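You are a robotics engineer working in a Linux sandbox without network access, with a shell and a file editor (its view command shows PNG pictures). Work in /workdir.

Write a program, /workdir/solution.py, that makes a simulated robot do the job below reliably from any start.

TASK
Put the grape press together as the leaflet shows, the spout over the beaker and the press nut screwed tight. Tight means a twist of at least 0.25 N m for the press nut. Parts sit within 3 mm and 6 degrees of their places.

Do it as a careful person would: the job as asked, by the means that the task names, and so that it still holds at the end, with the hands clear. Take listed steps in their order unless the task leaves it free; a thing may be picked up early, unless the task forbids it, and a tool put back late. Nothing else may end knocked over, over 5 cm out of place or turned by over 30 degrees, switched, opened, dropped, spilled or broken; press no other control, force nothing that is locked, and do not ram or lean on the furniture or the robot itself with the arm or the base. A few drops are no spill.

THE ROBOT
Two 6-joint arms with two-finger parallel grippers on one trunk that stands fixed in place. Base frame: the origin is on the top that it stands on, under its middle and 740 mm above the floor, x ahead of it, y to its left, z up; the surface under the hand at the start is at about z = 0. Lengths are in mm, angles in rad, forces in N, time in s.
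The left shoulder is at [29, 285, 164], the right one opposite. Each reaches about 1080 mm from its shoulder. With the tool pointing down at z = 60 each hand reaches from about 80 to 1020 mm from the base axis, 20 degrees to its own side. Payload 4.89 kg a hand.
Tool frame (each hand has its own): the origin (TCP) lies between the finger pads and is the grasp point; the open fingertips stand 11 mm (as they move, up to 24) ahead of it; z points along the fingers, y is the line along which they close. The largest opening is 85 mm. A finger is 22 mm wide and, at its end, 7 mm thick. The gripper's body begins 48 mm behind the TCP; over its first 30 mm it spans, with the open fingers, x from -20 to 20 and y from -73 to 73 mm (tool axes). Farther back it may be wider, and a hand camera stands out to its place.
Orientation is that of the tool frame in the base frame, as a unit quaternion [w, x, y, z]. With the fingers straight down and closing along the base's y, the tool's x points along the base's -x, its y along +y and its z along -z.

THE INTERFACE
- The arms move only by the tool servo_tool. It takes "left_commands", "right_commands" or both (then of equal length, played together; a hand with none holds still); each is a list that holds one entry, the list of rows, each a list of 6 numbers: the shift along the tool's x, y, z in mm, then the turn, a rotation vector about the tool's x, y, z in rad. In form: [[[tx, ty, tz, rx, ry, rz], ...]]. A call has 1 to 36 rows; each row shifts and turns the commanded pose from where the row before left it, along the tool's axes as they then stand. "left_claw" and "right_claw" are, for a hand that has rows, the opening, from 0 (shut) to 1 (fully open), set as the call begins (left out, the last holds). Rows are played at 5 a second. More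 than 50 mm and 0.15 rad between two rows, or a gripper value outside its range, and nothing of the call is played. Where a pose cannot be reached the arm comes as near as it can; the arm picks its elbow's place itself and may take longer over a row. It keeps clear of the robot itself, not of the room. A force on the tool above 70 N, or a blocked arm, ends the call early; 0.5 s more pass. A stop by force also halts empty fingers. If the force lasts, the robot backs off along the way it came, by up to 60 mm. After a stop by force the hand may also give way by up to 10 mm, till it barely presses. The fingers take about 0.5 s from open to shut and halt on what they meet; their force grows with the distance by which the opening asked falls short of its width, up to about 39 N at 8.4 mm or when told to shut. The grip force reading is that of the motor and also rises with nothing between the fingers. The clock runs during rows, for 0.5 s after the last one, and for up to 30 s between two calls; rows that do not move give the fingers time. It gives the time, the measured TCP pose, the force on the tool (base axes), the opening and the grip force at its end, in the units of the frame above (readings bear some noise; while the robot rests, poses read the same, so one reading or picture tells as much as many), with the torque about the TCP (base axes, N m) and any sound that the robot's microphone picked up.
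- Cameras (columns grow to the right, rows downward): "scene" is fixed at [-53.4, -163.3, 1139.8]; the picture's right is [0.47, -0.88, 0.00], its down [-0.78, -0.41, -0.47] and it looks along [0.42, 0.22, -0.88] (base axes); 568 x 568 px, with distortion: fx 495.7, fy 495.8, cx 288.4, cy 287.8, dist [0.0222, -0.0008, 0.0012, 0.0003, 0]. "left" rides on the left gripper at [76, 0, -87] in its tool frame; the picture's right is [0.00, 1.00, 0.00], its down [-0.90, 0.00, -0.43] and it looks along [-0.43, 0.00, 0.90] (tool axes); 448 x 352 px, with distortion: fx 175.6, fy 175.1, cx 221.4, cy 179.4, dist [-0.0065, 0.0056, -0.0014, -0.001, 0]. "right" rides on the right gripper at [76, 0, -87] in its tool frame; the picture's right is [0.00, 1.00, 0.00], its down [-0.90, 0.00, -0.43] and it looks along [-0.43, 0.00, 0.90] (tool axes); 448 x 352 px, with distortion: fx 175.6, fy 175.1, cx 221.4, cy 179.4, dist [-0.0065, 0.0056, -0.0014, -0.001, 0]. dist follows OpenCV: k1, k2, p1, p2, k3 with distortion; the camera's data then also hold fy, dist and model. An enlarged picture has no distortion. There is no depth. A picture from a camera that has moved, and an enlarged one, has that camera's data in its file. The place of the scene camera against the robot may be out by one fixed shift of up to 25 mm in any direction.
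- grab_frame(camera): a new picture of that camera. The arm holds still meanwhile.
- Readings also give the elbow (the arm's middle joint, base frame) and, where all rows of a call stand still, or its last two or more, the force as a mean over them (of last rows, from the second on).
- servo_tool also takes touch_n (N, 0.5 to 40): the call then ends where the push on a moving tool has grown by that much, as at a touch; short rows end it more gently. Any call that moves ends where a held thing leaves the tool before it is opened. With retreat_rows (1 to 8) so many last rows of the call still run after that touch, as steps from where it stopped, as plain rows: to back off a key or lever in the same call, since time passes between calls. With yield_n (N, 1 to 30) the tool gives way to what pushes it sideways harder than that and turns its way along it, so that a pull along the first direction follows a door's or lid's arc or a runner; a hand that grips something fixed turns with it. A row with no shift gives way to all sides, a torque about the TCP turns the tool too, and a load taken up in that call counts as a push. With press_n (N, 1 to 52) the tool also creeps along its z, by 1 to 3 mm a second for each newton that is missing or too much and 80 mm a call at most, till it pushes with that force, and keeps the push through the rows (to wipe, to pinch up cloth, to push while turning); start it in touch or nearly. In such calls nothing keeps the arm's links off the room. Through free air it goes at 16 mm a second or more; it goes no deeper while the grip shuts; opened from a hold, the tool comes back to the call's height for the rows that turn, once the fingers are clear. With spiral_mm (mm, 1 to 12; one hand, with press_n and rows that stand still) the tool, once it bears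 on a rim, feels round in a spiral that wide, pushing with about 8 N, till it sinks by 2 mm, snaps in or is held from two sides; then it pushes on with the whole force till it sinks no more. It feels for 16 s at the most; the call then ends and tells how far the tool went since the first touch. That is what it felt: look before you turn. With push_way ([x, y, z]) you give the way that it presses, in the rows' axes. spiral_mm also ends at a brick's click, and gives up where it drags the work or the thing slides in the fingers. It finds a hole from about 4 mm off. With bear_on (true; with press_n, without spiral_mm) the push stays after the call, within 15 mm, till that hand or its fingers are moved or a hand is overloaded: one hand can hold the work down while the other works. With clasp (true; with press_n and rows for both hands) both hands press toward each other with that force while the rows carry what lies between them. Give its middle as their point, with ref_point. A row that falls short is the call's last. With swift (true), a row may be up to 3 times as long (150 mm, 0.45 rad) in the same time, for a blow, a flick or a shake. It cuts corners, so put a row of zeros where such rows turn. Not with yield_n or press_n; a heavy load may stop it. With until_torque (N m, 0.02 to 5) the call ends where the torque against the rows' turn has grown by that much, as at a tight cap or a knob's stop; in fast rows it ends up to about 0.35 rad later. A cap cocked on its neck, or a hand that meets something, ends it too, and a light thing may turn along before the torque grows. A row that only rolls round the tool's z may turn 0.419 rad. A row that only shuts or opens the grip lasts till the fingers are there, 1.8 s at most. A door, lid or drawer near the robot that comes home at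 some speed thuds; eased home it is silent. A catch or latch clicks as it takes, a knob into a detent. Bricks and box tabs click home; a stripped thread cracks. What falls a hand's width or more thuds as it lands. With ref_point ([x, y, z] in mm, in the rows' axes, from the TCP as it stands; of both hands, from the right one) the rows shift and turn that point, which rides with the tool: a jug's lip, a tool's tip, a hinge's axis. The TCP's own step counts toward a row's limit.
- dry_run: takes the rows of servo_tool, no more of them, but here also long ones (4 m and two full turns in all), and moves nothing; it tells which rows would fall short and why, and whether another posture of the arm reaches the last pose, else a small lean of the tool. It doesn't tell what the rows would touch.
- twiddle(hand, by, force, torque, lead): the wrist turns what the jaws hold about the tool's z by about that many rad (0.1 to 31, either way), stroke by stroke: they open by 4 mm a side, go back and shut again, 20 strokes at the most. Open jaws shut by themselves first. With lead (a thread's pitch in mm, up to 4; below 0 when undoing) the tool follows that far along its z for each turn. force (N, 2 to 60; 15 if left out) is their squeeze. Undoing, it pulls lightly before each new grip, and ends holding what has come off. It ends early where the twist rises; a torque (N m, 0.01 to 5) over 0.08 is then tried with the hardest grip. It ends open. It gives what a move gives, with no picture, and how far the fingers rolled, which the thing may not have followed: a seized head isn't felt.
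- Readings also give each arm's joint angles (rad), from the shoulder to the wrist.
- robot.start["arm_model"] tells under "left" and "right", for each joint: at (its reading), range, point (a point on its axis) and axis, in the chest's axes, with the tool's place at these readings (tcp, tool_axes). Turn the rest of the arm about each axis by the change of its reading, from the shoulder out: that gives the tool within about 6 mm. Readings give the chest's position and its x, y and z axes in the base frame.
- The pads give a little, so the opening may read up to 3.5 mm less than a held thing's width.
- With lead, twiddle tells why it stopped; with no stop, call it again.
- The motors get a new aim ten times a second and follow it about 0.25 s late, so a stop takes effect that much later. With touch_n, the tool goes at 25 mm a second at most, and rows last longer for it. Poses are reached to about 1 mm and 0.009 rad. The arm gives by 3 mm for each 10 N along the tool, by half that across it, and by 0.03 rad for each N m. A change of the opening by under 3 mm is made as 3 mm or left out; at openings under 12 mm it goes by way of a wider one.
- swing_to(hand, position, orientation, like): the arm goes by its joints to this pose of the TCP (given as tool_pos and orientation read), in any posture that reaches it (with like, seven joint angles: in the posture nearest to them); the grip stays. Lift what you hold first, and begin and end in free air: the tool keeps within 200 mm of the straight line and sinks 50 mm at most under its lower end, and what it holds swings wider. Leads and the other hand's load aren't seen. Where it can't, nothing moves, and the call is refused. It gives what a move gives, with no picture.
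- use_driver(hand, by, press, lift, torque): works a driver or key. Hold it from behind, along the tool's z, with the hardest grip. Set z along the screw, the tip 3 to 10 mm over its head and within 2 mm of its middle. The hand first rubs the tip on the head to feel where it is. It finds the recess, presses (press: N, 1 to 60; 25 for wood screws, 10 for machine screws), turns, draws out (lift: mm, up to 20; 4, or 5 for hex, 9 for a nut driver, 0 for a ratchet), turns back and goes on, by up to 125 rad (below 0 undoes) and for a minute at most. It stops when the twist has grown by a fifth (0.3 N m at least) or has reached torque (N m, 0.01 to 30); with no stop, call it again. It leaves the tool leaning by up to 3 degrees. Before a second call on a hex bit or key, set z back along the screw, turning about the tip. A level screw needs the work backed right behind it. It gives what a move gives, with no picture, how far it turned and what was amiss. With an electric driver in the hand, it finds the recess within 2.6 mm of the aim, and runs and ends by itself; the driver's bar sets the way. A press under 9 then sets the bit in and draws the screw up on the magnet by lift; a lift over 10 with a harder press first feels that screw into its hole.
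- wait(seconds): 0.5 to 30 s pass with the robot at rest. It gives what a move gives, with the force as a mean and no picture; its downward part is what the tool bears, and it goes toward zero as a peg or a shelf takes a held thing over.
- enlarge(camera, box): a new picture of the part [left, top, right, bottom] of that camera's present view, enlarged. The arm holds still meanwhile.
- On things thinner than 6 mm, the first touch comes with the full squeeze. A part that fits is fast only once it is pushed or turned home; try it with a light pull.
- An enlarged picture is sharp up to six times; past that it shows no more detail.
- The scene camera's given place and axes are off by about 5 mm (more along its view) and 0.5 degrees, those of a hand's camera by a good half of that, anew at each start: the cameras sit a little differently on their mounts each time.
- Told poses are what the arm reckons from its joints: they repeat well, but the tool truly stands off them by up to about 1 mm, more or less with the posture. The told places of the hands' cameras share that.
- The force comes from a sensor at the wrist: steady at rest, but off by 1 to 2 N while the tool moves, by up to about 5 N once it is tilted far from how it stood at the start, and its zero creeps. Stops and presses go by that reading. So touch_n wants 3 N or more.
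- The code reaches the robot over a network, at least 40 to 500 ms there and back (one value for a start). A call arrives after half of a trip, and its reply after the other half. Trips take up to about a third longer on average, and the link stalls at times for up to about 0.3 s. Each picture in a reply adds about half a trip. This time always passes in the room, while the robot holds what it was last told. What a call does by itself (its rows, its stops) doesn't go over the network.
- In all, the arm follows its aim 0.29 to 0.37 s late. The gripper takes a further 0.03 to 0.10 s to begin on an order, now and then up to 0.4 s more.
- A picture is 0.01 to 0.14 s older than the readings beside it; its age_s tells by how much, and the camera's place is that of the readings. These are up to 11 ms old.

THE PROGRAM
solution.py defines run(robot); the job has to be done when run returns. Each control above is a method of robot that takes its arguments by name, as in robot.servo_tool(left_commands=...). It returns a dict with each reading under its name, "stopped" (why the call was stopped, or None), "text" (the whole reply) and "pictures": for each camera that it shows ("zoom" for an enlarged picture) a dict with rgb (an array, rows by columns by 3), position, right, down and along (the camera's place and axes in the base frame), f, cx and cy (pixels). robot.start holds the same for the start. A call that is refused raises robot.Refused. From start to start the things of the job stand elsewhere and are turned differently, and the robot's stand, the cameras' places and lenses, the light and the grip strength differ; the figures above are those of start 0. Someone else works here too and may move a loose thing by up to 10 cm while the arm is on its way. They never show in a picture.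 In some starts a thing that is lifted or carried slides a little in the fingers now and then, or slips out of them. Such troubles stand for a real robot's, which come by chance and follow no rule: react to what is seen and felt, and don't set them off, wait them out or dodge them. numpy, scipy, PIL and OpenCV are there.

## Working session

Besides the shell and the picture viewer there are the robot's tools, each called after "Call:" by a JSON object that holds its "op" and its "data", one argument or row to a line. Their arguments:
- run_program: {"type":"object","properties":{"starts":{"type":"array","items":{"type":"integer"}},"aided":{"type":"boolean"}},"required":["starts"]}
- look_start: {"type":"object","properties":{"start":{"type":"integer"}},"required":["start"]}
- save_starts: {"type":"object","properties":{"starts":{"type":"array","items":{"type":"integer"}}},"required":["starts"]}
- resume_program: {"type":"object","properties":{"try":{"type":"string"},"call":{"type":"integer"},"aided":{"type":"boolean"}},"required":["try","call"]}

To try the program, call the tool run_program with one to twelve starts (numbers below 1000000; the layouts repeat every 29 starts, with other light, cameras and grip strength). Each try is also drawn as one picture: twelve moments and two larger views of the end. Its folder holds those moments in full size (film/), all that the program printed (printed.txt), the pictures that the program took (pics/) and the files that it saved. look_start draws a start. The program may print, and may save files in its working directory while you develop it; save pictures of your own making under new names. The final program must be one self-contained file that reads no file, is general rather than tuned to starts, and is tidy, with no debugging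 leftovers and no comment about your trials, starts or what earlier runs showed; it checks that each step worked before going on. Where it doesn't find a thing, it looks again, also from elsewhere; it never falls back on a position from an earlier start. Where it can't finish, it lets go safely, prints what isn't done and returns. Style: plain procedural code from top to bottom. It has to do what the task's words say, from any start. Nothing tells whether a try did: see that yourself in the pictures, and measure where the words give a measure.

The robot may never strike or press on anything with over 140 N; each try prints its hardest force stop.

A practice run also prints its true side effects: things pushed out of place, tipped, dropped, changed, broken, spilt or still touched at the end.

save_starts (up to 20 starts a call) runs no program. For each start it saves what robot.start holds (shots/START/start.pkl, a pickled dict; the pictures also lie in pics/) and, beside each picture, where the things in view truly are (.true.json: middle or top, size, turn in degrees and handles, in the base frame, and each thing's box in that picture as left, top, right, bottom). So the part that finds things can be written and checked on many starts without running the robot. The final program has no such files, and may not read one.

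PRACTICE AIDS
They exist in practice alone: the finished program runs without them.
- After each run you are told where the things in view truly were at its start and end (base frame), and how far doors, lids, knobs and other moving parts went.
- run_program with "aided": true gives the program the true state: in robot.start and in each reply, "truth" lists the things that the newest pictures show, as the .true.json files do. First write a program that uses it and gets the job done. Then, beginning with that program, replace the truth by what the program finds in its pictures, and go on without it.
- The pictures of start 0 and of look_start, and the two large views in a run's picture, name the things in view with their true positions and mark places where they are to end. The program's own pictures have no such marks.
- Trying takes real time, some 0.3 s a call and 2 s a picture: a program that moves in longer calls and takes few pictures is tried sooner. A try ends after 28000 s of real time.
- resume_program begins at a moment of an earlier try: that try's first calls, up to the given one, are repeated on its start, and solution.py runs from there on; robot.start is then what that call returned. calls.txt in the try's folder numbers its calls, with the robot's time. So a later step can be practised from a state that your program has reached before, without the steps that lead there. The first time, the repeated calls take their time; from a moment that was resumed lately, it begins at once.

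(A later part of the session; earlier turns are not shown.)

View /workdir/my/sheet0.png

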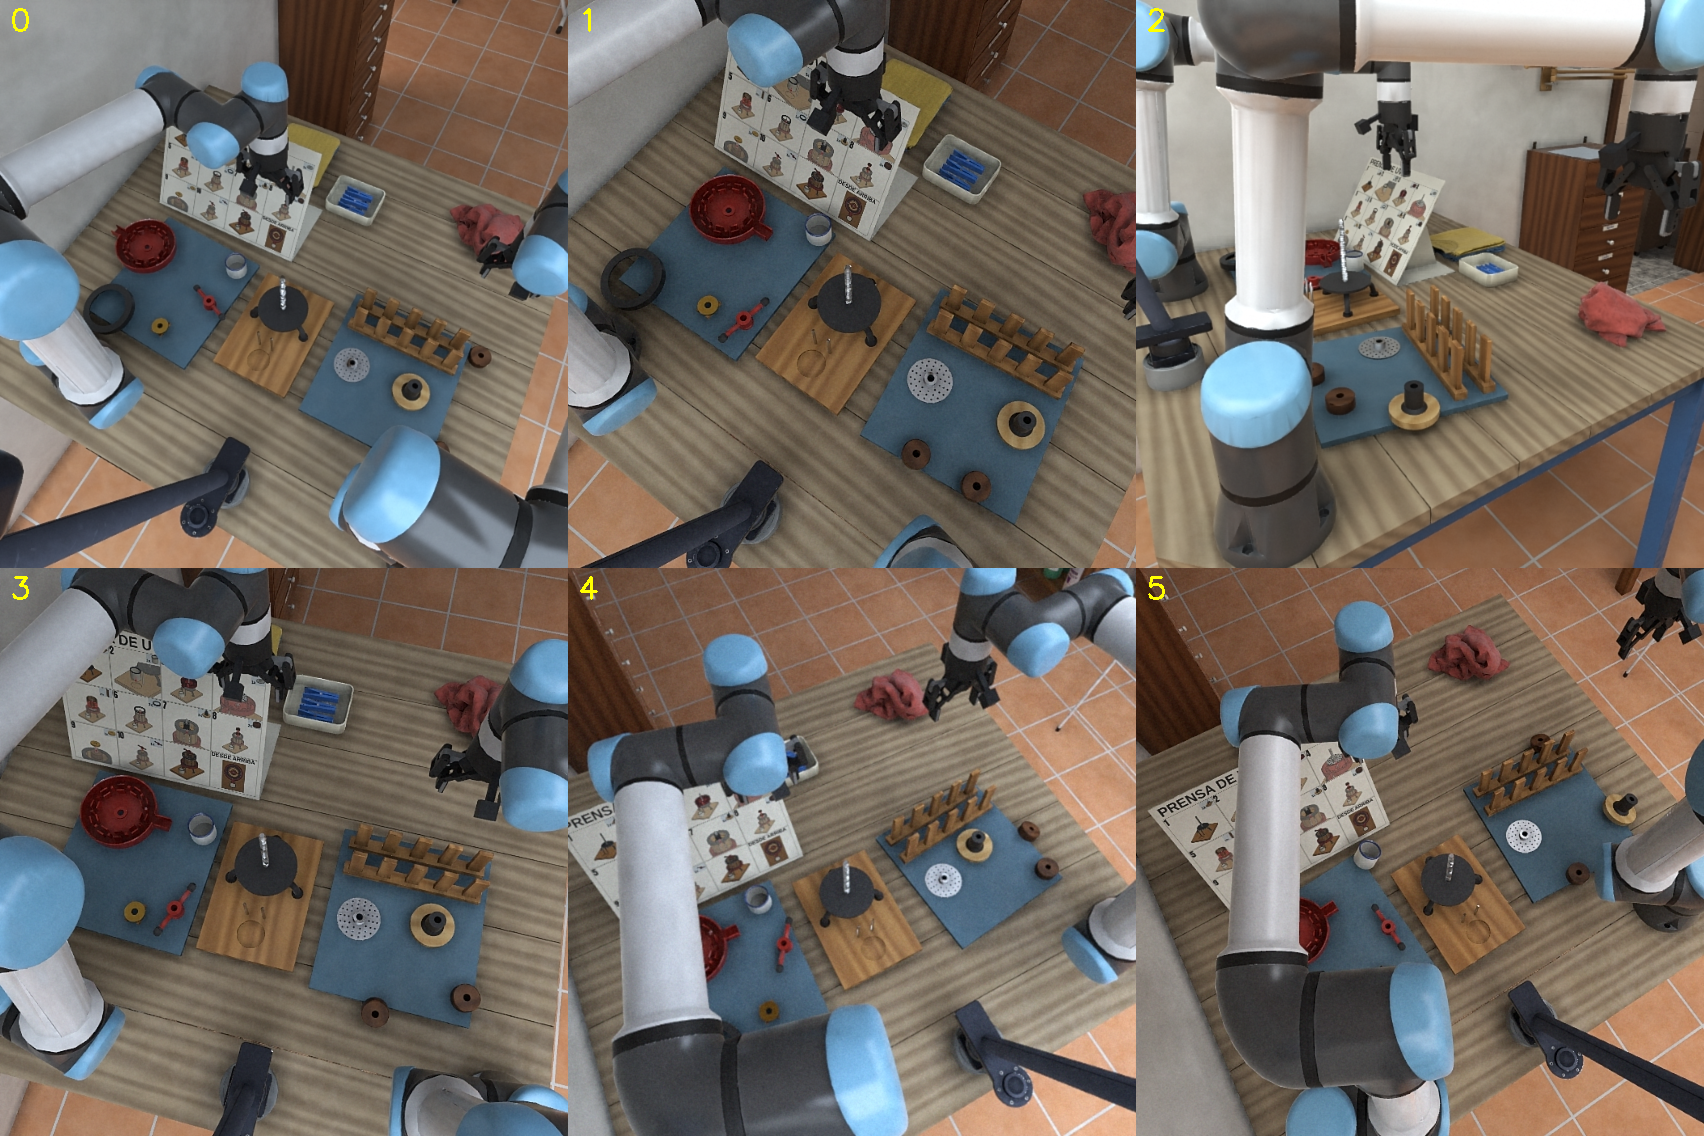

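View /workdir/my/sheet6.png

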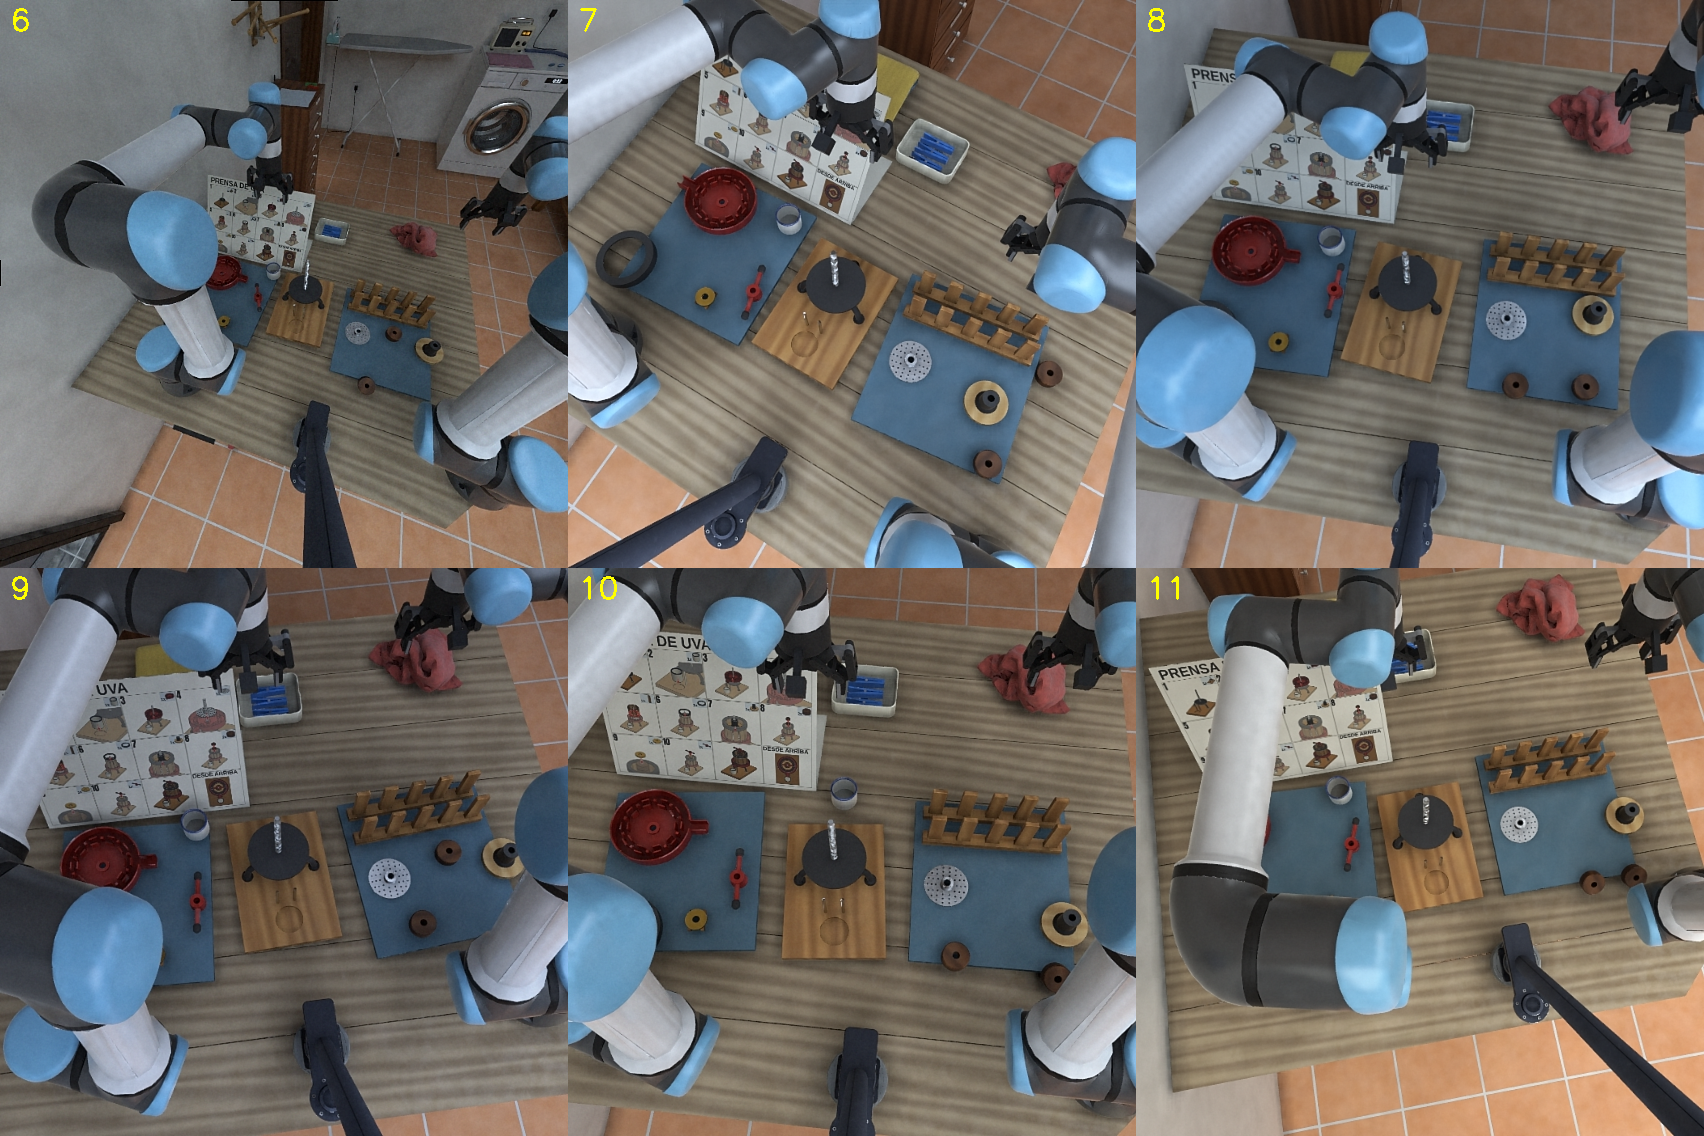

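```bash
cd /workdir; cat > my/tab.py <<'E'
import json,glob,pickle,collections
allt={}
for s in range(40):
    th={}
    st=[]
    for c in ['scene','left','right']:
        for t in json.load(open(f'shots/{s}/pics/000_{c}.true.json'))['things']:
            key=(t['name'],tuple(t['centre']))
            th[key]=t
    allt[s]=th
names=sorted({k[0] for s in allt for k in allt[s]})
print(names)
for n in names:
    print('==',n)
    for s in range(40):
        L=[t for k,t in allt[s].items() if k[0]==n]
        if n=='stave':
            L=sorted(L,key=lambda t:t['centre'][1]); print(s,len(L),[(t['centre'],t['yaw'],t['tilt']) for t in L[:1]+L[-1:]])
        else:
            print(s,[(t['centre'],t['size'],t['yaw'],t['tilt'],t['foot_top_z'],t.get('handles')) for t in L])
E
python3 my/tab.py | sed 's/\.0//g' | cut -c1-200
```

```text
['enamel beaker', 'juice pan', 'press stand', 'pressing plate', 'spacer block', 'stave', 'strainer disc', 'thrust washer', 'top hoop']
== enamel beaker
0 [([454, 240, 38], [52, 52, 47], -94, 0, [14, 61], None)]
1 [([496, 220, 38], [52, 52, 47], -72, 0, [14, 61], None)]
2 [([495, 274, 38], [52, 52, 47], 103, 0, [14, 61], None)]
3 [([444, 219, 38], [52, 52, 47], -6, 0, [14, 61], None)]
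4 [([480, 268, 38], [52, 52, 47], -91, 0, [14, 61], None)]
5 [([497, 119, 32], [52, 52, 47], -73, 30, [-3, 68], None)]
6 [([498, 280, 38], [52, 52, 47], -165, 0, [14, 61], None)]
7 [([479, 242, 38], [52, 52, 47], -87, 0, [14, 61], None)]
8 [([462, 258, 38], [52, 52, 47], -89, 0, [14, 61], None)]
9 [([455, 194, 38], [52, 52, 47], 6, 0, [14, 61], None)]
10 [([536, 79, 24], [52, 52, 47], 74, 0, [0, 47], None)]
11 [([437, 310, 38], [52, 52, 47], 146, 0, [14, 61], None)]
12 [([497, 237, 38], [52, 52, 47], -88, 0, [14, 61], None)]
13 [([468, 257, 38], [52, 52, 47], 26, 0, [14, 61], None)]
14 [([493, 246, 38], [52, 52, 47], 89, 0, [14, 61], None)]
15 [([431, 214, 38], [52, 52, 47], -52, 0, [14, 61], None)]
16 [([503, 252, 38], [52, 52, 47], 71, 0, [14, 61], None)]
17 [([406, 296, 38], [52, 52, 47], -149, 0, [14, 61], None)]
18 [([457, 248, 38], [52, 52, 47], 94, 0, [14, 61], None)]
19 [([480, 242, 38], [52, 52, 47], -90, 0, [14, 61], None)]
20 [([464, 242, 38], [52, 52, 47], -92, 0, [14, 61], None)]
21 [([466, 234, 38], [52, 52, 47], -122, 0, [14, 61], None)]
22 [([434, 237, 38], [52, 52, 47], -101, 0, [14, 61], None)]
23 [([449, 208, 38], [52, 52, 47], -101, 0, [14, 61], None)]
24 [([437, 253, 38], [52, 52, 47], 173, 0, [14, 61], None)]
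25 [([499, 143, 38], [52, 52, 47], 114, 0, [14, 61], None)]
26 [([437, 230, 38], [52, 52, 47], 10, 0, [14, 61], None)]
27 [([434, 227, 38], [52, 52, 47], -76, 0, [14, 61], None)]
28 [([460, 293, 38], [52, 52, 47], 159, 0, [14, 61], None)]
29 [([454, 240, 38], [52, 52, 47], -94, 0, [14, 61], None)]
30 [([496, 220, 38], [52, 52, 47], -72, 0, [14, 61], None)]
31 [([495, 274, 38], [52, 52, 47], 103, 0, [14, 61], None)]
32 [([444, 219, 38], [52, 52, 47], -6, 0, [14, 61], None)]
33 [([480, 268, 38], [52, 52, 47], -91, 0, [14, 61], None)]
34 [([497, 119, 32], [52, 52, 47], -73, 30, [-3, 68], None)]
35 [([497, 280, 38], [52, 52, 47], -165, 0, [14, 61], None)]
36 [([479, 242, 38], [52, 52, 47], -87, 0, [14, 61], None)]
37 [([462, 258, 38], [52, 52, 47], -89, 0, [14, 61], None)]
38 [([455, 194, 38], [52, 52, 47], 6, 0, [14, 61], None)]
39 [([536, 79, 24], [52, 52, 47], 74, 0, [0, 47], None)]
== juice pan
0 [([403, 500, 27], [157, 186, 26], 178, 0, [14, 40], None)]
1 [([434, 394, 27], [157, 186, 26], 0, 0, [14, 40], None)]
2 [([442, 414, 27], [157, 186, 26], -3, 0, [14, 40], None)]
3 [([445, 383, 27], [157, 186, 26], -2, 0, [14, 40], None)]
4 [([444, 427, 27], [157, 186, 26], -1, 0, [14, 40], None)]
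5 [([423, 330, 27], [157, 186, 26], 4, 0, [14, 40], None)]
6 [([440, 462, 27], [157, 186, 26], -2, 0, [14, 40], None)]
7 [([447, 414, 27], [157, 186, 26], -178, 0, [14, 40], None)]
8 [([421, 416, 27], [157, 186, 26], 1, 0, [14, 40], None)]
9 [([395, 372, 27], [157, 186, 26], -3, 0, [14, 40], None)]
10 [([426, 434, 27], [157, 186, 26], 6, 0, [14, 40], None)]
11 [([383, 553, 27], [157, 186, 26], -92, 0, [14, 40], None)]
12 [([431, 425, 27], [157, 186, 26], 3, 0, [14, 40], None)]
13 [([442, 409, 27], [157, 186, 26], 2, 0, [14, 40], None)]
14 [([421, 409, 27], [157, 186, 26], 2, 0, [14, 40], None)]
15 [([440, 400, 27], [157, 186, 26], 0, 0, [14, 40], None)]
16 [([442, 411, 27], [157, 186, 26], -174, 0, [14, 40], None)]
17 [([392, 454, 27], [157, 186, 26], 0, 0, [14, 40], None)]
18 [([430, 409, 27], [157, 186, 26], -1, 0, [14, 40], None)]
19 [([440, 400, 27], [157, 186, 26], 0, 0, [14, 40], None)]
20 [([430, 402, 27], [157, 186, 26], -2, 0, [14, 40], None)]
21 [([423, 415, 27], [157, 186, 26], 2, 0, [14, 40], None)]
22 [([419, 415, 27], [157, 186, 26], 5, 0, [14, 40], None)]
23 [([426, 404, 27], [157, 186, 26], 11, 0, [14, 40], None)]
24 [([434, 387, 27], [157, 186, 26], -3, 0, [14, 40], None)]
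25 [([422, 317, 27], [157, 186, 26], 7, 0, [14, 40], None)]
26 [([440, 400, 27], [157, 186, 26], 0, 0, [14, 40], None)]
27 [([432, 388, 27], [157, 186, 26], 1, 0, [14, 40], None)]
28 [([439, 445, 27], [157, 186, 26], 0, 0, [14, 40], None)]
29 [([403, 500, 27], [157, 186, 26], 178, 0, [14, 40], None)]
30 [([434, 394, 27], [157, 186, 26], 0, 0, [14, 40], None)]
31 [([442, 414, 27], [157, 186, 26], -3, 0, [14, 40], None)]
32 [([445, 383, 27], [157, 186, 26], -2, 0, [14, 40], None)]
33 [([444, 427, 27], [157, 186, 26], -1, 0, [14, 40], None)]
34 [([423, 330, 27], [157, 186, 26], 4, 0, [14, 40], None)]
35 [([440, 462, 27], [157, 186, 26], -2, 0, [14, 40], None)]
36 [([447, 414, 27], [157, 186, 26], -178, 0, [14, 40], None)]
37 [([421, 416, 27], [157, 186, 26], 1, 0, [14, 40], None)]
38 [([395, 372, 27], [157, 186, 26], -3, 0, [14, 40], None)]
39 [([426, 434, 27], [157, 186, 26], 6, 0, [14, 40], None)]
== press stand
0 [([350, 70, 112], [190, 270, 225], -90, 0, [0, 225], None)]
1 [([350, 70, 112], [190, 270, 225], -90, 0, [0, 225], None)]
2 [([347, 87, 112], [190, 270, 225], -92, 0, [0, 225], None)]
3 [([350, 70, 112], [190, 270, 225], -90, 0, [0, 225], None)]
4 [([355, 90, 112], [190, 270, 225], -90, 0, [0, 225], None)]
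5 [([300, -5, 112], [190, 270, 225], -88, 0, [0, 225], None)]
6 [([391, 134, 112], [190, 270, 225], -89, 0, [0, 225], None)]
7 [([350, 70, 112], [190, 270, 225], -90, 0, [0, 225], None)]
8 [([339, 83, 112], [190, 270, 225], -97, 0, [0, 225], None)]
9 [([326, 31, 112], [190, 270, 225], -87, 0, [0, 225], None)]
10 [([335, 75, 112], [190, 270, 225], -84, 0, [0, 225], None)]
11 [([282, 134, 112], [190, 270, 225], -89, 0, [0, 225], None)]
12 [([339, 72, 112], [190, 270, 225], -93, 0, [0, 225], None)]
13 [([343, 74, 112], [190, 270, 225], -88, 0, [0, 225], None)]
14 [([357, 71, 112], [190, 270, 225], -92, 0, [0, 225], None)]
15 [([350, 70, 112], [190, 270, 225], -90, 0, [0, 225], None)]
16 [([350, 70, 112], [190, 270, 225], -90, 0, [0, 225], None)]
17 [([310, 125, 112], [190, 270, 225], -96, 0, [0, 225], None)]
18 [([337, 83, 112], [190, 270, 225], -87, 0, [0, 225], None)]
19 [([226, 75, 112], [190, 270, 225], 92, 0, [0, 225], None)]
20 [([350, 70, 112], [190, 270, 225], -90, 0, [0, 225], None)]
21 [([367, 74, 112], [190, 270, 225], -94, 0, [0, 225], None)]
22 [([350, 70, 112], [190, 270, 225], -90, 0, [0, 225], None)]
23 [([348, 27, 112], [190, 270, 225], -89, 0, [0, 225], None)]
24 [([350, 70, 112], [190, 270, 225], -90, 0, [0, 225], None)]
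25 [([350, -30, 112], [190, 270, 225], -90, 0, [0, 225], None)]
26 [([350, 70, 112], [190, 270, 225], -90, 0, [0, 225], None)]
27 [([350, 70, 112], [190, 270, 225], -90, 0, [0, 225], None)]
28 [([275, 118, 112], [190, 270, 225], 91, 0, [0, 225], None)]
29 [([350, 70, 112], [190, 270, 225], -90, 0, [0, 225], None)]
30 [([350, 70, 112], [190, 270, 225], -90, 0, [0, 225], None)]
31 [([347, 87, 112], [190, 270, 225], -92, 0, [0, 225], None)]
32 [([350, 70, 112], [190, 270, 225], -90, 0, [0, 225], None)]
33 [([355, 90, 112], [190, 270, 225], -90, 0, [0, 225], None)]
34 [([300, -5, 112], [190, 270, 225], -88, 0, [0, 225], None)]
35 [([391, 134, 112], [190, 270, 225], -88, 0, [0, 225], None)]
36 [([350, 70, 112], [190, 270, 225], -90, 0, [0, 225], None)]
37 [([339, 83, 112], [190, 270, 225], -97, 0, [0, 225], None)]
38 [([326, 31, 112], [190, 270, 225], -87, 0, [0, 225], None)]
39 [([335, 75, 112], [190, 270, 225], -84, 0, [0, 225], None)]
== pressing plate
0 []
1 []
2 [([311, -350, 42], [85, 85, 55], -159, 0, [14, 69], None)]
3 [([364, -263, 42], [85, 85, 55], -78, 0, [14, 69], None)]
4 []
5 [([291, -469, 40], [85, 85, 55], 2, 20, [-2, 81], None)]
6 [([348, -301, 42], [85, 85, 55], -88, 0, [14, 69], None)]
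7 []
8 []
9 [([312, -417, 42], [85, 85, 55], 10, 0, [14, 69], None)]
10 []
11 [([273, -309, 42], [85, 85, 55], 14, 0, [14, 69], None)]
12 []
13 []
14 []
15 []
16 []
17 []
18 []
19 []
20 [([320, -393, 37], [85, 85, 55], 135, 15, [-5, 79], None)]
21 []
22 [([376, -311, 42], [85, 85, 55], -174, 0, [14, 69], None)]
23 [([363, -191, 42], [85, 85, 55], -121, 0, [14, 69], None)]
24 []
25 []
26 []
27 []
28 []
29 []
30 []
31 []
32 []
33 []
34 []
35 []
36 []
37 []
38 [([312, -417, 42], [85, 85, 55], 10, 0, [14, 69], None)]
39 []
== spacer block
0 []
1 []
2 []
3 []
4 []
5 [([210, -276, 25], [51, 51, 22], 42, 0, [14, 36], None)]
6 []
7 []
8 []
9 []
10 []
11 [([136, -295, 21], [51, 51, 22], 149, 30, [-5, 48], None)]
12 []
13 []
14 []
15 []
16 []
17 []
18 []
19 []
20 []
21 []
22 []
23 []
24 []
25 []
26 []
27 []
28 []
29 []
30 []
31 []
32 []
33 []
34 []
35 []
36 []
37 []
38 [([199, -227, 25], [51, 51, 22], -85, 0, [14, 36], None)]
39 []
== stave
0 10 [([454, -326, 64], -90, 0), ([508, -101, 64], -90, 0)]
1 10 [([477, -318, 64], -85, 0), ([512, -90, 64], -85, 0)]
2 10 [([456, -350, 64], -100, 0), ([442, -120, 64], -100, 0)]
3 10 [([440, -322, 64], -90, 0), ([495, -98, 64], -90, 0)]
4 10 [([456, -314, 64], -83, 0), ([483, -85, 64], -83, 0)]
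5 10 [([492, -432, 64], -93, 0), ([450, -205, 64], -93, 0)]
6 10 [([440, -272, 64], -90, 0), ([495, -48, 64], -90, 0)]
7 10 [([460, -314, 64], -83, 0), ([487, -85, 64], -83, 0)]
8 10 [([439, -331, 64], -90, 0), ([495, -107, 64], -90, 0)]
9 10 [([412, -372, 64], -85, 0), ([447, -144, 64], -85, 0)]
10 10 [([460, -332, 64], -89, 0), ([511, -107, 64], -89, 0)]
11 10 [([390, -272, 64], -90, 0), ([445, -48, 64], -90, 0)]
12 10 [([433, -321, 64], -88, 0), ([481, -95, 64], -88, 0)]
13 10 [([464, -324, 64], -90, 0), ([519, -100, 64], -90, 0)]
14 10 [([430, -311, 64], -89, 0), ([482, -87, 64], -89, 0)]
15 10 [([465, -336, 64], -90, 0), ([521, -112, 64], -90, 0)]
16 10 [([440, -322, 64], -89, 0), ([491, -97, 64], -89, 0)]
17 10 [([390, -272, 64], -90, 0), ([445, -48, 64], -90, 0)]
18 10 [([440, -322, 64], -90, 0), ([495, -98, 64], -90, 0)]
19 10 [([440, -322, 64], -90, 0), ([495, -98, 64], -90, 0)]
20 10 [([474, -345, 64], -94, 0), ([436, -117, 64], -94, 0)]
21 10 [([440, -322, 64], -90, 0), ([495, -98, 64], -90, 0)]
22 10 [([506, -353, 64], -95, 0), ([469, -125, 64], -95, 0)]
23 10 [([455, -366, 64], -88, 0), ([503, -140, 64], -88, 0)]
24 10 [([470, -325, 64], -93, 0), ([426, -98, 64], -93, 0)]
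25 10 [([440, -422, 64], -90, 0), ([495, -198, 64], -90, 0)]
26 10 [([446, -320, 64], -87, 0), ([490, -94, 64], -87, 0)]
27 10 [([440, -322, 64], -90, 0), ([495, -98, 64], -90, 0)]
28 10 [([440, -272, 64], -90, 0), ([495, -48, 64], -90, 0)]
29 10 [([454, -326, 64], -90, 0), ([508, -101, 64], -90, 0)]
30 10 [([477, -318, 64], -85, 0), ([512, -90, 64], -85, 0)]
31 10 [([456, -350, 64], -100, 0), ([442, -120, 64], -100, 0)]
32 10 [([440, -322, 64], -90, 0), ([495, -98, 64], -90, 0)]
33 10 [([456, -314, 64], -83, 0), ([483, -85, 64], -83, 0)]
34 10 [([492, -432, 64], -93, 0), ([450, -205, 64], -93, 0)]
35 10 [([440, -272, 64], -90, 0), ([495, -48, 64], -90, 0)]
36 10 [([460, -314, 64], -83, 0), ([487, -85, 64], -83, 0)]
37 10 [([439, -331, 64], -90, 0), ([495, -107, 64], -90, 0)]
38 10 [([412, -372, 64], -85, 0), ([447, -144, 64], -85, 0)]
39 10 [([460, -332, 64], -89, 0), ([511, -107, 64], -89, 0)]
== strainer disc
0 [([358, -129, 23], [85, 85, 17], -90, 0, [14, 31], None)]
1 [([365, -130, 23], [85, 85, 17], -85, 0, [14, 31], None)]
2 [([358, -138, 23], [85, 85, 17], -79, 0, [14, 31], None)]
3 [([345, -125, 23], [85, 85, 17], -90, 0, [14, 31], None)]
4 [([338, -131, 23], [85, 85, 17], -83, 0, [14, 31], None)]
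5 [([353, -227, 23], [85, 85, 17], -93, 0, [14, 31], None)]
6 [([345, -75, 23], [85, 85, 17], -90, 0, [14, 31], None)]
7 [([341, -130, 23], [85, 85, 17], -83, 0, [14, 31], None)]
8 [([345, -133, 23], [85, 85, 17], -90, 0, [14, 31], None)]
9 [([300, -183, 23], [85, 85, 17], -85, 0, [14, 31], None)]
10 [([362, -136, 23], [85, 85, 17], -89, 0, [14, 31], None)]
11 [([295, -75, 23], [85, 85, 17], -90, 0, [14, 31], None)]
12 [([332, -127, 23], [85, 85, 17], -88, 0, [14, 31], None)]
13 [([369, -127, 23], [85, 85, 17], -90, 0, [14, 31], None)]
14 [([312, -116, 23], [85, 85, 17], -2, 0, [14, 31], None)]
15 [([371, -138, 23], [85, 85, 17], -90, 0, [14, 31], None)]
16 [([334, -131, 23], [85, 85, 17], 159, 0, [14, 31], None)]
17 [([295, -75, 23], [85, 85, 17], -90, 0, [14, 31], None)]
18 [([311, -131, 23], [85, 85, 17], -77, 0, [14, 31], None)]
19 [([345, -125, 23], [85, 85, 17], -90, 0, [14, 31], None)]
20 [([339, -137, 23], [85, 85, 17], -94, 0, [14, 31], None)]
21 [([345, -125, 23], [85, 85, 17], -90, 0, [14, 31], None)]
22 [([219, -111, 21], [85, 85, 17], 100, 19, [-4, 46], None)]
23 [([210, -179, 23], [85, 85, 17], -106, 0, [14, 31], None)]
24 [([310, -126, 23], [85, 85, 17], 174, 0, [14, 31], None)]
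25 [([345, -225, 23], [85, 85, 17], -90, 0, [14, 31], None)]
26 [([341, -128, 23], [85, 85, 17], -87, 0, [14, 31], None)]
27 [([345, -125, 23], [85, 85, 17], -90, 0, [14, 31], None)]
28 [([345, -75, 23], [85, 85, 17], -90, 0, [14, 31], None)]
29 [([358, -129, 23], [85, 85, 17], -90, 0, [14, 31], None)]
30 [([365, -130, 23], [85, 85, 17], -85, 0, [14, 31], None)]
31 [([358, -138, 23], [85, 85, 17], -79, 0, [14, 31], None)]
32 [([345, -125, 23], [85, 85, 17], -90, 0, [14, 31], None)]
33 [([338, -131, 23], [85, 85, 17], -83, 0, [14, 31], None)]
34 [([353, -227, 23], [85, 85, 17], -93, 0, [14, 31], None)]
35 [([345, -75, 23], [85, 85, 17], -90, 0, [14, 31], None)]
36 [([341, -130, 23], [85, 85, 17], -83, 0, [14, 31], None)]
37 [([345, -133, 23], [85, 85, 17], -90, 0, [14, 31], None)]
38 [([300, -183, 23], [85, 85, 17], -85, 0, [14, 31], None)]
39 [([362, -136, 23], [85, 85, 17], -89, 0, [14, 31], None)]
== thrust washer
0 [([229, 323, 25], [41, 39, 5], -94, 0, [22, 27], None)]
1 [([244, 304, 25], [41, 39, 5], -90, 0, [22, 27], None)]
2 []
3 [([253, 298, 25], [41, 39, 5], -92, 0, [22, 27], None)]
4 [([252, 342, 25], [41, 39, 5], -91, 0, [22, 27], None)]
5 []
6 [([248, 376, 25], [41, 39, 5], -92, 0, [22, 27], None)]
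7 [([246, 299, 25], [41, 39, 5], -87, 0, [22, 27], None)]
8 [([232, 324, 25], [41, 39, 5], -89, 0, [22, 27], None)]
9 [([202, 290, 25], [41, 39, 5], -93, 0, [22, 27], None)]
10 [([246, 324, 25], [41, 39, 5], -84, 0, [22, 27], None)]
11 []
12 [([247, 324, 25], [41, 39, 5], -87, 0, [22, 27], None)]
13 [([255, 314, 25], [41, 39, 5], -88, 0, [22, 27], None)]
14 [([235, 312, 25], [41, 39, 5], -88, 0, [22, 27], None)]
15 [([250, 310, 25], [41, 39, 5], -90, 0, [22, 27], None)]
16 [([250, 310, 25], [41, 39, 5], -90, 0, [22, 27], None)]
17 [([203, 362, 25], [41, 39, 5], -90, 0, [22, 27], None)]
18 [([238, 323, 25], [41, 39, 5], -91, 0, [22, 27], None)]
19 [([250, 310, 25], [41, 39, 5], -90, 0, [22, 27], None)]
20 []
21 [([236, 319, 25], [41, 39, 5], -88, 0, [22, 27], None)]
22 [([239, 308, 25], [41, 39, 5], -85, 0, [22, 27], None)]
23 [([237, 260, 25], [41, 39, 5], -91, 0, [22, 27], None)]
24 [([240, 307, 25], [41, 39, 5], -93, 0, [22, 27], None)]
25 [([245, 204, 25], [41, 39, 5], -83, 0, [22, 27], None)]
26 [([250, 310, 25], [41, 39, 5], -90, 0, [22, 27], None)]
27 [([243, 294, 25], [41, 39, 5], -89, 0, [22, 27], None)]
28 [([248, 356, 25], [41, 39, 5], -90, 0, [22, 27], None)]
29 [([229, 323, 25], [41, 39, 5], -94, 0, [22, 27], None)]
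30 [([244, 304, 25], [41, 39, 5], -90, 0, [22, 27], None)]
31 [([247, 336, 25], [41, 39, 5], -93, 0, [22, 27], None)]
32 [([253, 299, 25], [41, 39, 5], -92, 0, [22, 27], None)]
33 [([252, 342, 25], [41, 39, 5], -91, 0, [22, 27], None)]
34 [([240, 226, 25], [41, 39, 5], -86, 0, [22, 27], None)]
35 [([248, 377, 25], [41, 39, 5], -92, 0, [22, 27], None)]
36 [([246, 299, 25], [41, 39, 5], -87, 0, [22, 27], None)]
37 [([232, 324, 25], [41, 39, 5], -89, 0, [22, 27], None)]
38 []
39 [([246, 324, 25], [41, 39, 5], -84, 0, [22, 27], None)]
== top hoop
0 [([210, 463, 22], [130, 130, 18], -22, 12, [-3, 47], None)]
1 [([204, 467, 19], [130, 130, 18], 93, 9, [-4, 42], None)]
2 [([247, 486, 23], [130, 130, 18], -87, 2, [11, 34], None)]
3 []
4 [([229, 472, 23], [130, 130, 18], 82, 0, [14, 32], None)]
5 []
6 []
7 [([233, 495, 19], [130, 130, 18], -159, 10, [-1, 40], None)]
8 [([234, 480, 23], [130, 130, 18], -116, 0, [14, 32], None)]
9 []
10 [([215, 449, 23], [130, 130, 18], -25, 0, [14, 32], None)]
11 []
12 [([215, 470, 21], [130, 130, 18], 180, 11, [-5, 47], None)]
13 [([213, 503, 18], [130, 130, 18], -159, 8, [-2, 38], None)]
14 [([206, 430, 23], [130, 130, 18], -157, 0, [14, 32], None)]
15 [([225, 508, 18], [130, 130, 18], 58, 8, [-3, 39], None)]
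16 [([239, 513, 18], [130, 130, 18], -165, 9, [0, 37], None)]
17 [([216, 526, 23], [130, 130, 18], 157, 0, [14, 32], None)]
18 [([226, 471, 22], [130, 130, 18], -114, 12, [-4, 48], None)]
19 [([219, 478, 19], [130, 130, 18], -57, 9, [-2, 40], None)]
20 [([247, 510, 21], [130, 130, 18], -163, 11, [-2, 43], None)]
21 [([249, 434, 23], [130, 130, 18], -88, 0, [14, 32], None)]
22 []
23 []
24 [([216, 472, 19], [130, 130, 18], -38, 9, [-1, 40], None)]
25 [([193, 316, 23], [130, 130, 18], 81, 0, [14, 32], None)]
26 [([218, 508, 18], [130, 130, 18], -1, 8, [-3, 38], None)]
27 [([209, 435, 21], [130, 130, 18], 2, 11, [-5, 47], None)]
28 [([228, 534, 19], [130, 130, 18], -162, 9, [-2, 40], None)]
29 [([210, 463, 22], [130, 130, 18], -22, 12, [-3, 47], None)]
30 [([204, 467, 19], [130, 130, 18], 93, 9, [-4, 42], None)]
31 [([247, 486, 23], [130, 130, 18], -87, 2, [11, 34], None)]
32 [([258, 498, 19], [130, 130, 18], -104, 10, [-3, 42], None)]
33 [([229, 472, 23], [130, 130, 18], 82, 0, [14, 32], None)]
34 [([227, 365, 23], [130, 130, 18], -165, 0, [14, 32], None)]
35 [([220, 524, 21], [130, 130, 18], -43, 11, [-2, 43], None)]
36 [([233, 495, 19], [130, 130, 18], -159, 10, [-1, 40], None)]
37 [([234, 480, 23], [130, 130, 18], -116, 0, [14, 32], None)]
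38 []
39 [([215, 449, 23], [130, 130, 18], -25, 0, [14, 32], None)]
```

```bash
cd /workdir; cat > solution.py <<'E'
import numpy as np
from scipy.spatial.transform import Rotation as Rot

def run(robot):
    r = robot.enlarge(camera="scene", box=[150,110,330,290])
    print(r["text"])
    print({k:v for k,v in r["pictures"]["zoom"].items() if k!='rgb'}, r["pictures"]["zoom"]["rgb"].shape)
    r = robot.servo_tool(left_commands=[[[20,20,-20,0,0.06,0]]*6])
    print(r["text"]); print(r["pictures"].keys())
    r = robot.grab_frame(camera="left")
    print(r["text"])
    r = robot.enlarge(camera="left", box=[100,100,350,300])
    print({k:v for k,v in r["pictures"]["zoom"].items() if k!='rgb'}, r["pictures"]["zoom"]["rgb"].shape)
    print(dir(robot))
E
```

```text
(no output)
```

Call:
{"op": "run_program", "data": {
  "starts": [0]
}}

```text
start 0: the program ran to its end; ended at 3 s after 4 calls; force stops 0; side effects: none; picture: runs/003_start0/film.png
truly, at the start (base frame, mm): press stand middle [350.0, 70.0, 112.0], turned -90.0 degrees; juice pan middle [403.0, 500.0, 27.0], turned 178.0 degrees; top hoop middle [210.0, 463.0, 22.0], turned -22.0 degrees; enamel beaker middle [454.0, 240.0, 38.0], turned -94.0 degrees; thrust washer middle [229.0, 323.0, 25.0], turned -94.0 degrees; stave middle [453.0, -102.0, 64.0], turned -90.0 degrees; stave middle [453.0, -158.0, 64.0], turned -90.0 degrees; stave middle [454.0, -214.0, 64.0], turned -90.0 degrees; stave middle [454.0, -270.0, 64.0], turned -90.0 degrees; stave middle [454.0, -326.0, 64.0], turned -90.0 degrees; stave middle [508.0, -101.0, 64.0], turned -90.0 degrees; stave middle [508.0, -157.0, 64.0], turned -90.0 degrees; stave middle [509.0, -213.0, 64.0], turned -90.0 degrees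; stave middle [509.0, -269.0, 64.0], turned -90.0 degrees; stave middle [509.0, -325.0, 64.0], turned -90.0 degrees; strainer disc middle [358.0, -129.0, 23.0], turned -90.0 degrees
truly, at the end (base frame, mm): press stand middle [350.0, 70.0, 112.0], turned -90.0 degrees; juice pan middle [403.0, 500.0, 27.0], turned 178.0 degrees; top hoop middle [210.0, 463.0, 22.0], turned -22.0 degrees; enamel beaker middle [454.0, 240.0, 38.0], turned -94.0 degrees; thrust washer middle [229.0, 323.0, 25.0], turned -94.0 degrees; stave middle [453.0, -102.0, 64.0], turned -90.0 degrees; stave middle [453.0, -158.0, 64.0], turned -90.0 degrees; stave middle [454.0, -214.0, 64.0], turned -90.0 degrees; stave middle [454.0, -270.0, 64.0], turned -90.0 degrees; stave middle [454.0, -326.0, 64.0], turned -90.0 degrees; stave middle [508.0, -101.0, 64.0], turned -90.0 degrees; stave middle [508.0, -157.0, 64.0], turned -90.0 degrees; stave middle [509.0, -213.0, 64.0], turned -90.0 degrees; stave middle [509.0, -269.0, 64.0], turned -90.0 degrees; stave middle [509.0, -325.0, 64.0], turned -90.0 degrees; strainer disc middle [358.0, -129.0, 23.0], turned -90.0 degrees
3.16 times; it has an f, cx and cy of its own
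{'position': array([ -53.4, -163.3, 1139.8]), 'right': array([ 0.4687, -0.8833,  0.    ]), 'down': array([-0.7794, -0.4136, -0.4707]), 'along': array([ 0.4158,  0.2206, -0.8823]), 'f': 1566.1, 'cx': 436.6, 'cy': 560.8, 'age_s': 0.046} (568, 568, 3)
time_s: 2.2
left_tool_pos: [433.0, 293.5, 423.5]
left_orientation: [-0.177, -0.002, 0.984, -0.001]
left_wrist_force: [-0.8, 0.3, -0.8]
left_moment: [-0.04, -0.06, -0.01]
left_gripper_width: 85.1
left_gripper_force: 0.0
left_joint angles: [-0.017, -0.044, 0.0, 1.367, 0.967, 1.574, -0.014]
left_elbow: [40.8, 413.2, 588.9]
right_tool_pos: [534.4, -337.1, 316.6]
right_orientation: [0.001, 0.001, 1.0, 0.0]
right_wrist_force: [-0.1, 0.2, -0.1]
right_moment: [-0.03, -0.02, 0.0]
right_gripper_width: 85.1
right_gripper_force: 0.1
right_joint angles: [-0.11, -0.068, 0.0, 1.714, 1.648, 1.571, -0.108]
right_elbow: [31.9, -410.0, 588.0]
left joints allow a turn about the tool's z of: [2.967, -2.967]
chest position: [-0.3, -0.2, 164.1]
chest axes: [[1.0, 0.0, 0.0], [0.0, 1.0, 0.0], [0.0, 0.0, 1.0]]
dict_keys([])
taken
{'position': array([393.1, 293.9, 531.1]), 'right': array([-0.0052,  1.    ,  0.0024]), 'down': array([0.9964, 0.0049, 0.0844]), 'along': array([ 0.0844,  0.0028, -0.9964]), 'f': 307.1, 'cx': 216.9, 'cy': 139.1, 'age_s': 0.044} (352, 448, 3)
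['Refused', '__class__', '__copy__', '__deepcopy__', '__delattr__', '__dict__', '__dir__', '__doc__', '__eq__', '__firstlineno__', '__format__', '__ge__', '__getattr__', '__getattribute__', '__getstate__', '__gt__', '__hash__', '__init__', '__init_subclass__', '__le__', '__lt__', '__module__', '__ne__', '__new__', '__reduce__', '__reduce_ex__', '__repr__', '__setattr__', '__sizeof__', '__static_attributes__', '__str__', '__subclasshook__', '__weakref__', '_answer', '_n', 'start']
```

```bash
cd /workdir; ls runs/003_start0 runs/003_start0/*; cat runs/003_start0/calls.txt; cat > my/lib0.py <<'E'
import numpy as np
from scipy.spatial.transform import Rotation as Rot
DOWN = np.array([[-1.,0,0],[0,1,0],[0,0,-1]])
CAM = np.array([76.,0,-87])
S = {}
def rz(a): return Rot.from_rotvec([0,0,a]).as_matrix()
def ry(a): return Rot.from_rotvec([0,a,0]).as_matrix()
def rx(a): return Rot.from_rotvec([a,0,0]).as_matrix()
def pose(hand):
    r=S['r']; q=r[hand+'_orientation']
    return np.array(r[hand+'_tool_pos'],float), Rot.from_quat([q[1],q[2],q[3],q[0]]).as_matrix()
def rows_to(p0,R0,p1,R1,step=45,ang=0.14):
    rv=Rot.from_matrix(R0.T@R1).as_rotvec()
    n=max(1,int(np.ceil(max(np.linalg.norm(p1-p0)/step,np.linalg.norm(rv)/ang))))
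    rows=[];R=R0
    for i in range(n):
        rows.append([*map(float,R.T@(p1-p0)/n),*map(float,rv/n)])
        R=R@Rot.from_rotvec(rv/n).as_matrix()
    return rows
def move(robot,hand,p,R,step=45,**kw):
    p0,R0=pose(hand)
    rows=rows_to(p0,R0,np.array(p,float),R,step)
    for i in range(0,len(rows),36):
        S['r']=robot.servo_tool(**{hand+'_commands':[rows[i:i+36]]},**kw)
    print(hand,np.round(p,1),'->',S['r'][hand+'_tool_pos'],S['r']['stopped'])
    return S['r']
def cam_pose(campos,target,yaw=None):
    campos=np.array(campos,float); d=np.array(target,float)-campos
    if yaw is None: yaw=np.arctan2(d[1],d[0])
    h=d[0]*np.cos(yaw)+d[1]*np.sin(yaw)
    pitch=np.arctan2(h,-d[2])-np.arcsin(0.43)
    R=rz(yaw)@ry(-pitch)@DOWN
    return campos-R@CAM,R
def project(pic,P):
    d=np.atleast_2d(P)-pic['position']
    x=d@pic['right']/(d@pic['along']); y=d@pic['down']/(d@pic['along'])
    return np.stack([pic['cx']+pic['f']*x,pic['cy']+pic['f']*y],-1)
def zoom(robot,hand,box):
    return robot.enlarge(camera=hand,box=[int(b) for b in box])['pictures']['zoom']
E
cat my/lib0.py > solution.py; cat >> solution.py <<'E'
from PIL import Image
def run(robot):
    S['r']=robot.start
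    p,R=cam_pose([380,330,380],[620,330,120])
    move(robot,'left',[420,250,380],DOWN)
    move(robot,'left',p,R)
    g=robot.grab_frame(camera='left')['pictures']['left']
    ims=[]
    for j in range(3):
        row=[]
        for i in range(4):
            row.append(zoom(robot,'left',[104+i*56,110+j*44,160+i*56,154+j*44])['rgb'])
        ims.append(np.hstack(row))
    Image.fromarray(np.vstack(ims)).save('leaf.png')
E
```

```text
runs/003_start0/calls.txt
runs/003_start0/film.png
runs/003_start0/printed.txt
runs/003_start0/solution.py

runs/003_start0:
calls.txt
film
film.png
pics
printed.txt
solution.py

runs/003_start0/film:
00_0s.png
01_0s.png
02_0s.png
03_0s.png
04_0s.png
05_0s.png
06_3s.png
07_3s.png
08_3s.png
09_3s.png
10_3s.png
11_3s.png

runs/003_start0/pics:
000_left.json
000_left.png
000_right.json
000_right.png
000_scene.json
000_scene.png
001_zoom.json
001_zoom.png
003_left.json
003_left.png
004_zoom.json
004_zoom.png
1 0.1 s enlarge
2 2.2 s servo_tool
3 2.4 s grab_frame
4 2.7 s enlarge
```

Call:
{"op": "run_program", "data": {
  "starts": [0]
}}

```text
start 0: the program ran to its end; ended at 7 s after 15 calls; force stops 0; side effects: none; picture: runs/004_start0/film.png
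truly, at the start (base frame, mm): press stand middle [350.0, 70.0, 112.0], turned -90.0 degrees; juice pan middle [403.0, 500.0, 27.0], turned 178.0 degrees; top hoop middle [210.0, 463.0, 22.0], turned -22.0 degrees; enamel beaker middle [454.0, 240.0, 38.0], turned -94.0 degrees; thrust washer middle [229.0, 323.0, 25.0], turned -94.0 degrees; stave middle [453.0, -102.0, 64.0], turned -90.0 degrees; stave middle [453.0, -158.0, 64.0], turned -90.0 degrees; stave middle [454.0, -214.0, 64.0], turned -90.0 degrees; stave middle [454.0, -270.0, 64.0], turned -90.0 degrees; stave middle [454.0, -326.0, 64.0], turned -90.0 degrees; stave middle [508.0, -101.0, 64.0], turned -90.0 degrees; stave middle [508.0, -157.0, 64.0], turned -90.0 degrees; stave middle [509.0, -213.0, 64.0], turned -90.0 degrees; stave middle [509.0, -269.0, 64.0], turned -90.0 degrees; stave middle [509.0, -325.0, 64.0], turned -90.0 degrees; strainer disc middle [358.0, -129.0, 23.0], turned -90.0 degrees
truly, at the end (base frame, mm): press stand middle [350.0, 70.0, 112.0], turned -90.0 degrees; juice pan middle [403.0, 500.0, 27.0], turned 178.0 degrees; top hoop middle [210.0, 463.0, 22.0], turned -22.0 degrees; enamel beaker middle [454.0, 240.0, 38.0], turned -94.0 degrees; thrust washer middle [229.0, 323.0, 25.0], turned -94.0 degrees; stave middle [453.0, -102.0, 64.0], turned -90.0 degrees; stave middle [453.0, -158.0, 64.0], turned -90.0 degrees; stave middle [454.0, -214.0, 64.0], turned -90.0 degrees; stave middle [454.0, -270.0, 64.0], turned -90.0 degrees; stave middle [454.0, -326.0, 64.0], turned -90.0 degrees; stave middle [508.0, -101.0, 64.0], turned -90.0 degrees; stave middle [508.0, -157.0, 64.0], turned -90.0 degrees; stave middle [509.0, -213.0, 64.0], turned -90.0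 degrees; stave middle [509.0, -269.0, 64.0], turned -90.0 degrees; stave middle [509.0, -325.0, 64.0], turned -90.0 degrees; strainer disc middle [358.0, -129.0, 23.0], turned -90.0 degrees
left [420 250 380] -> [419.8, 249.6, 380.3] None
left [478.4 330.  319.4] -> [478.8, 330.1, 320.1] None
```

```bash
cd /workdir; ls runs/004_start0 . 
```

```text
.:
my
pics
runs
shots
solution.py
start0

runs/004_start0:
calls.txt
film
film.png
leaf.png
pics
printed.txt
solution.py
```

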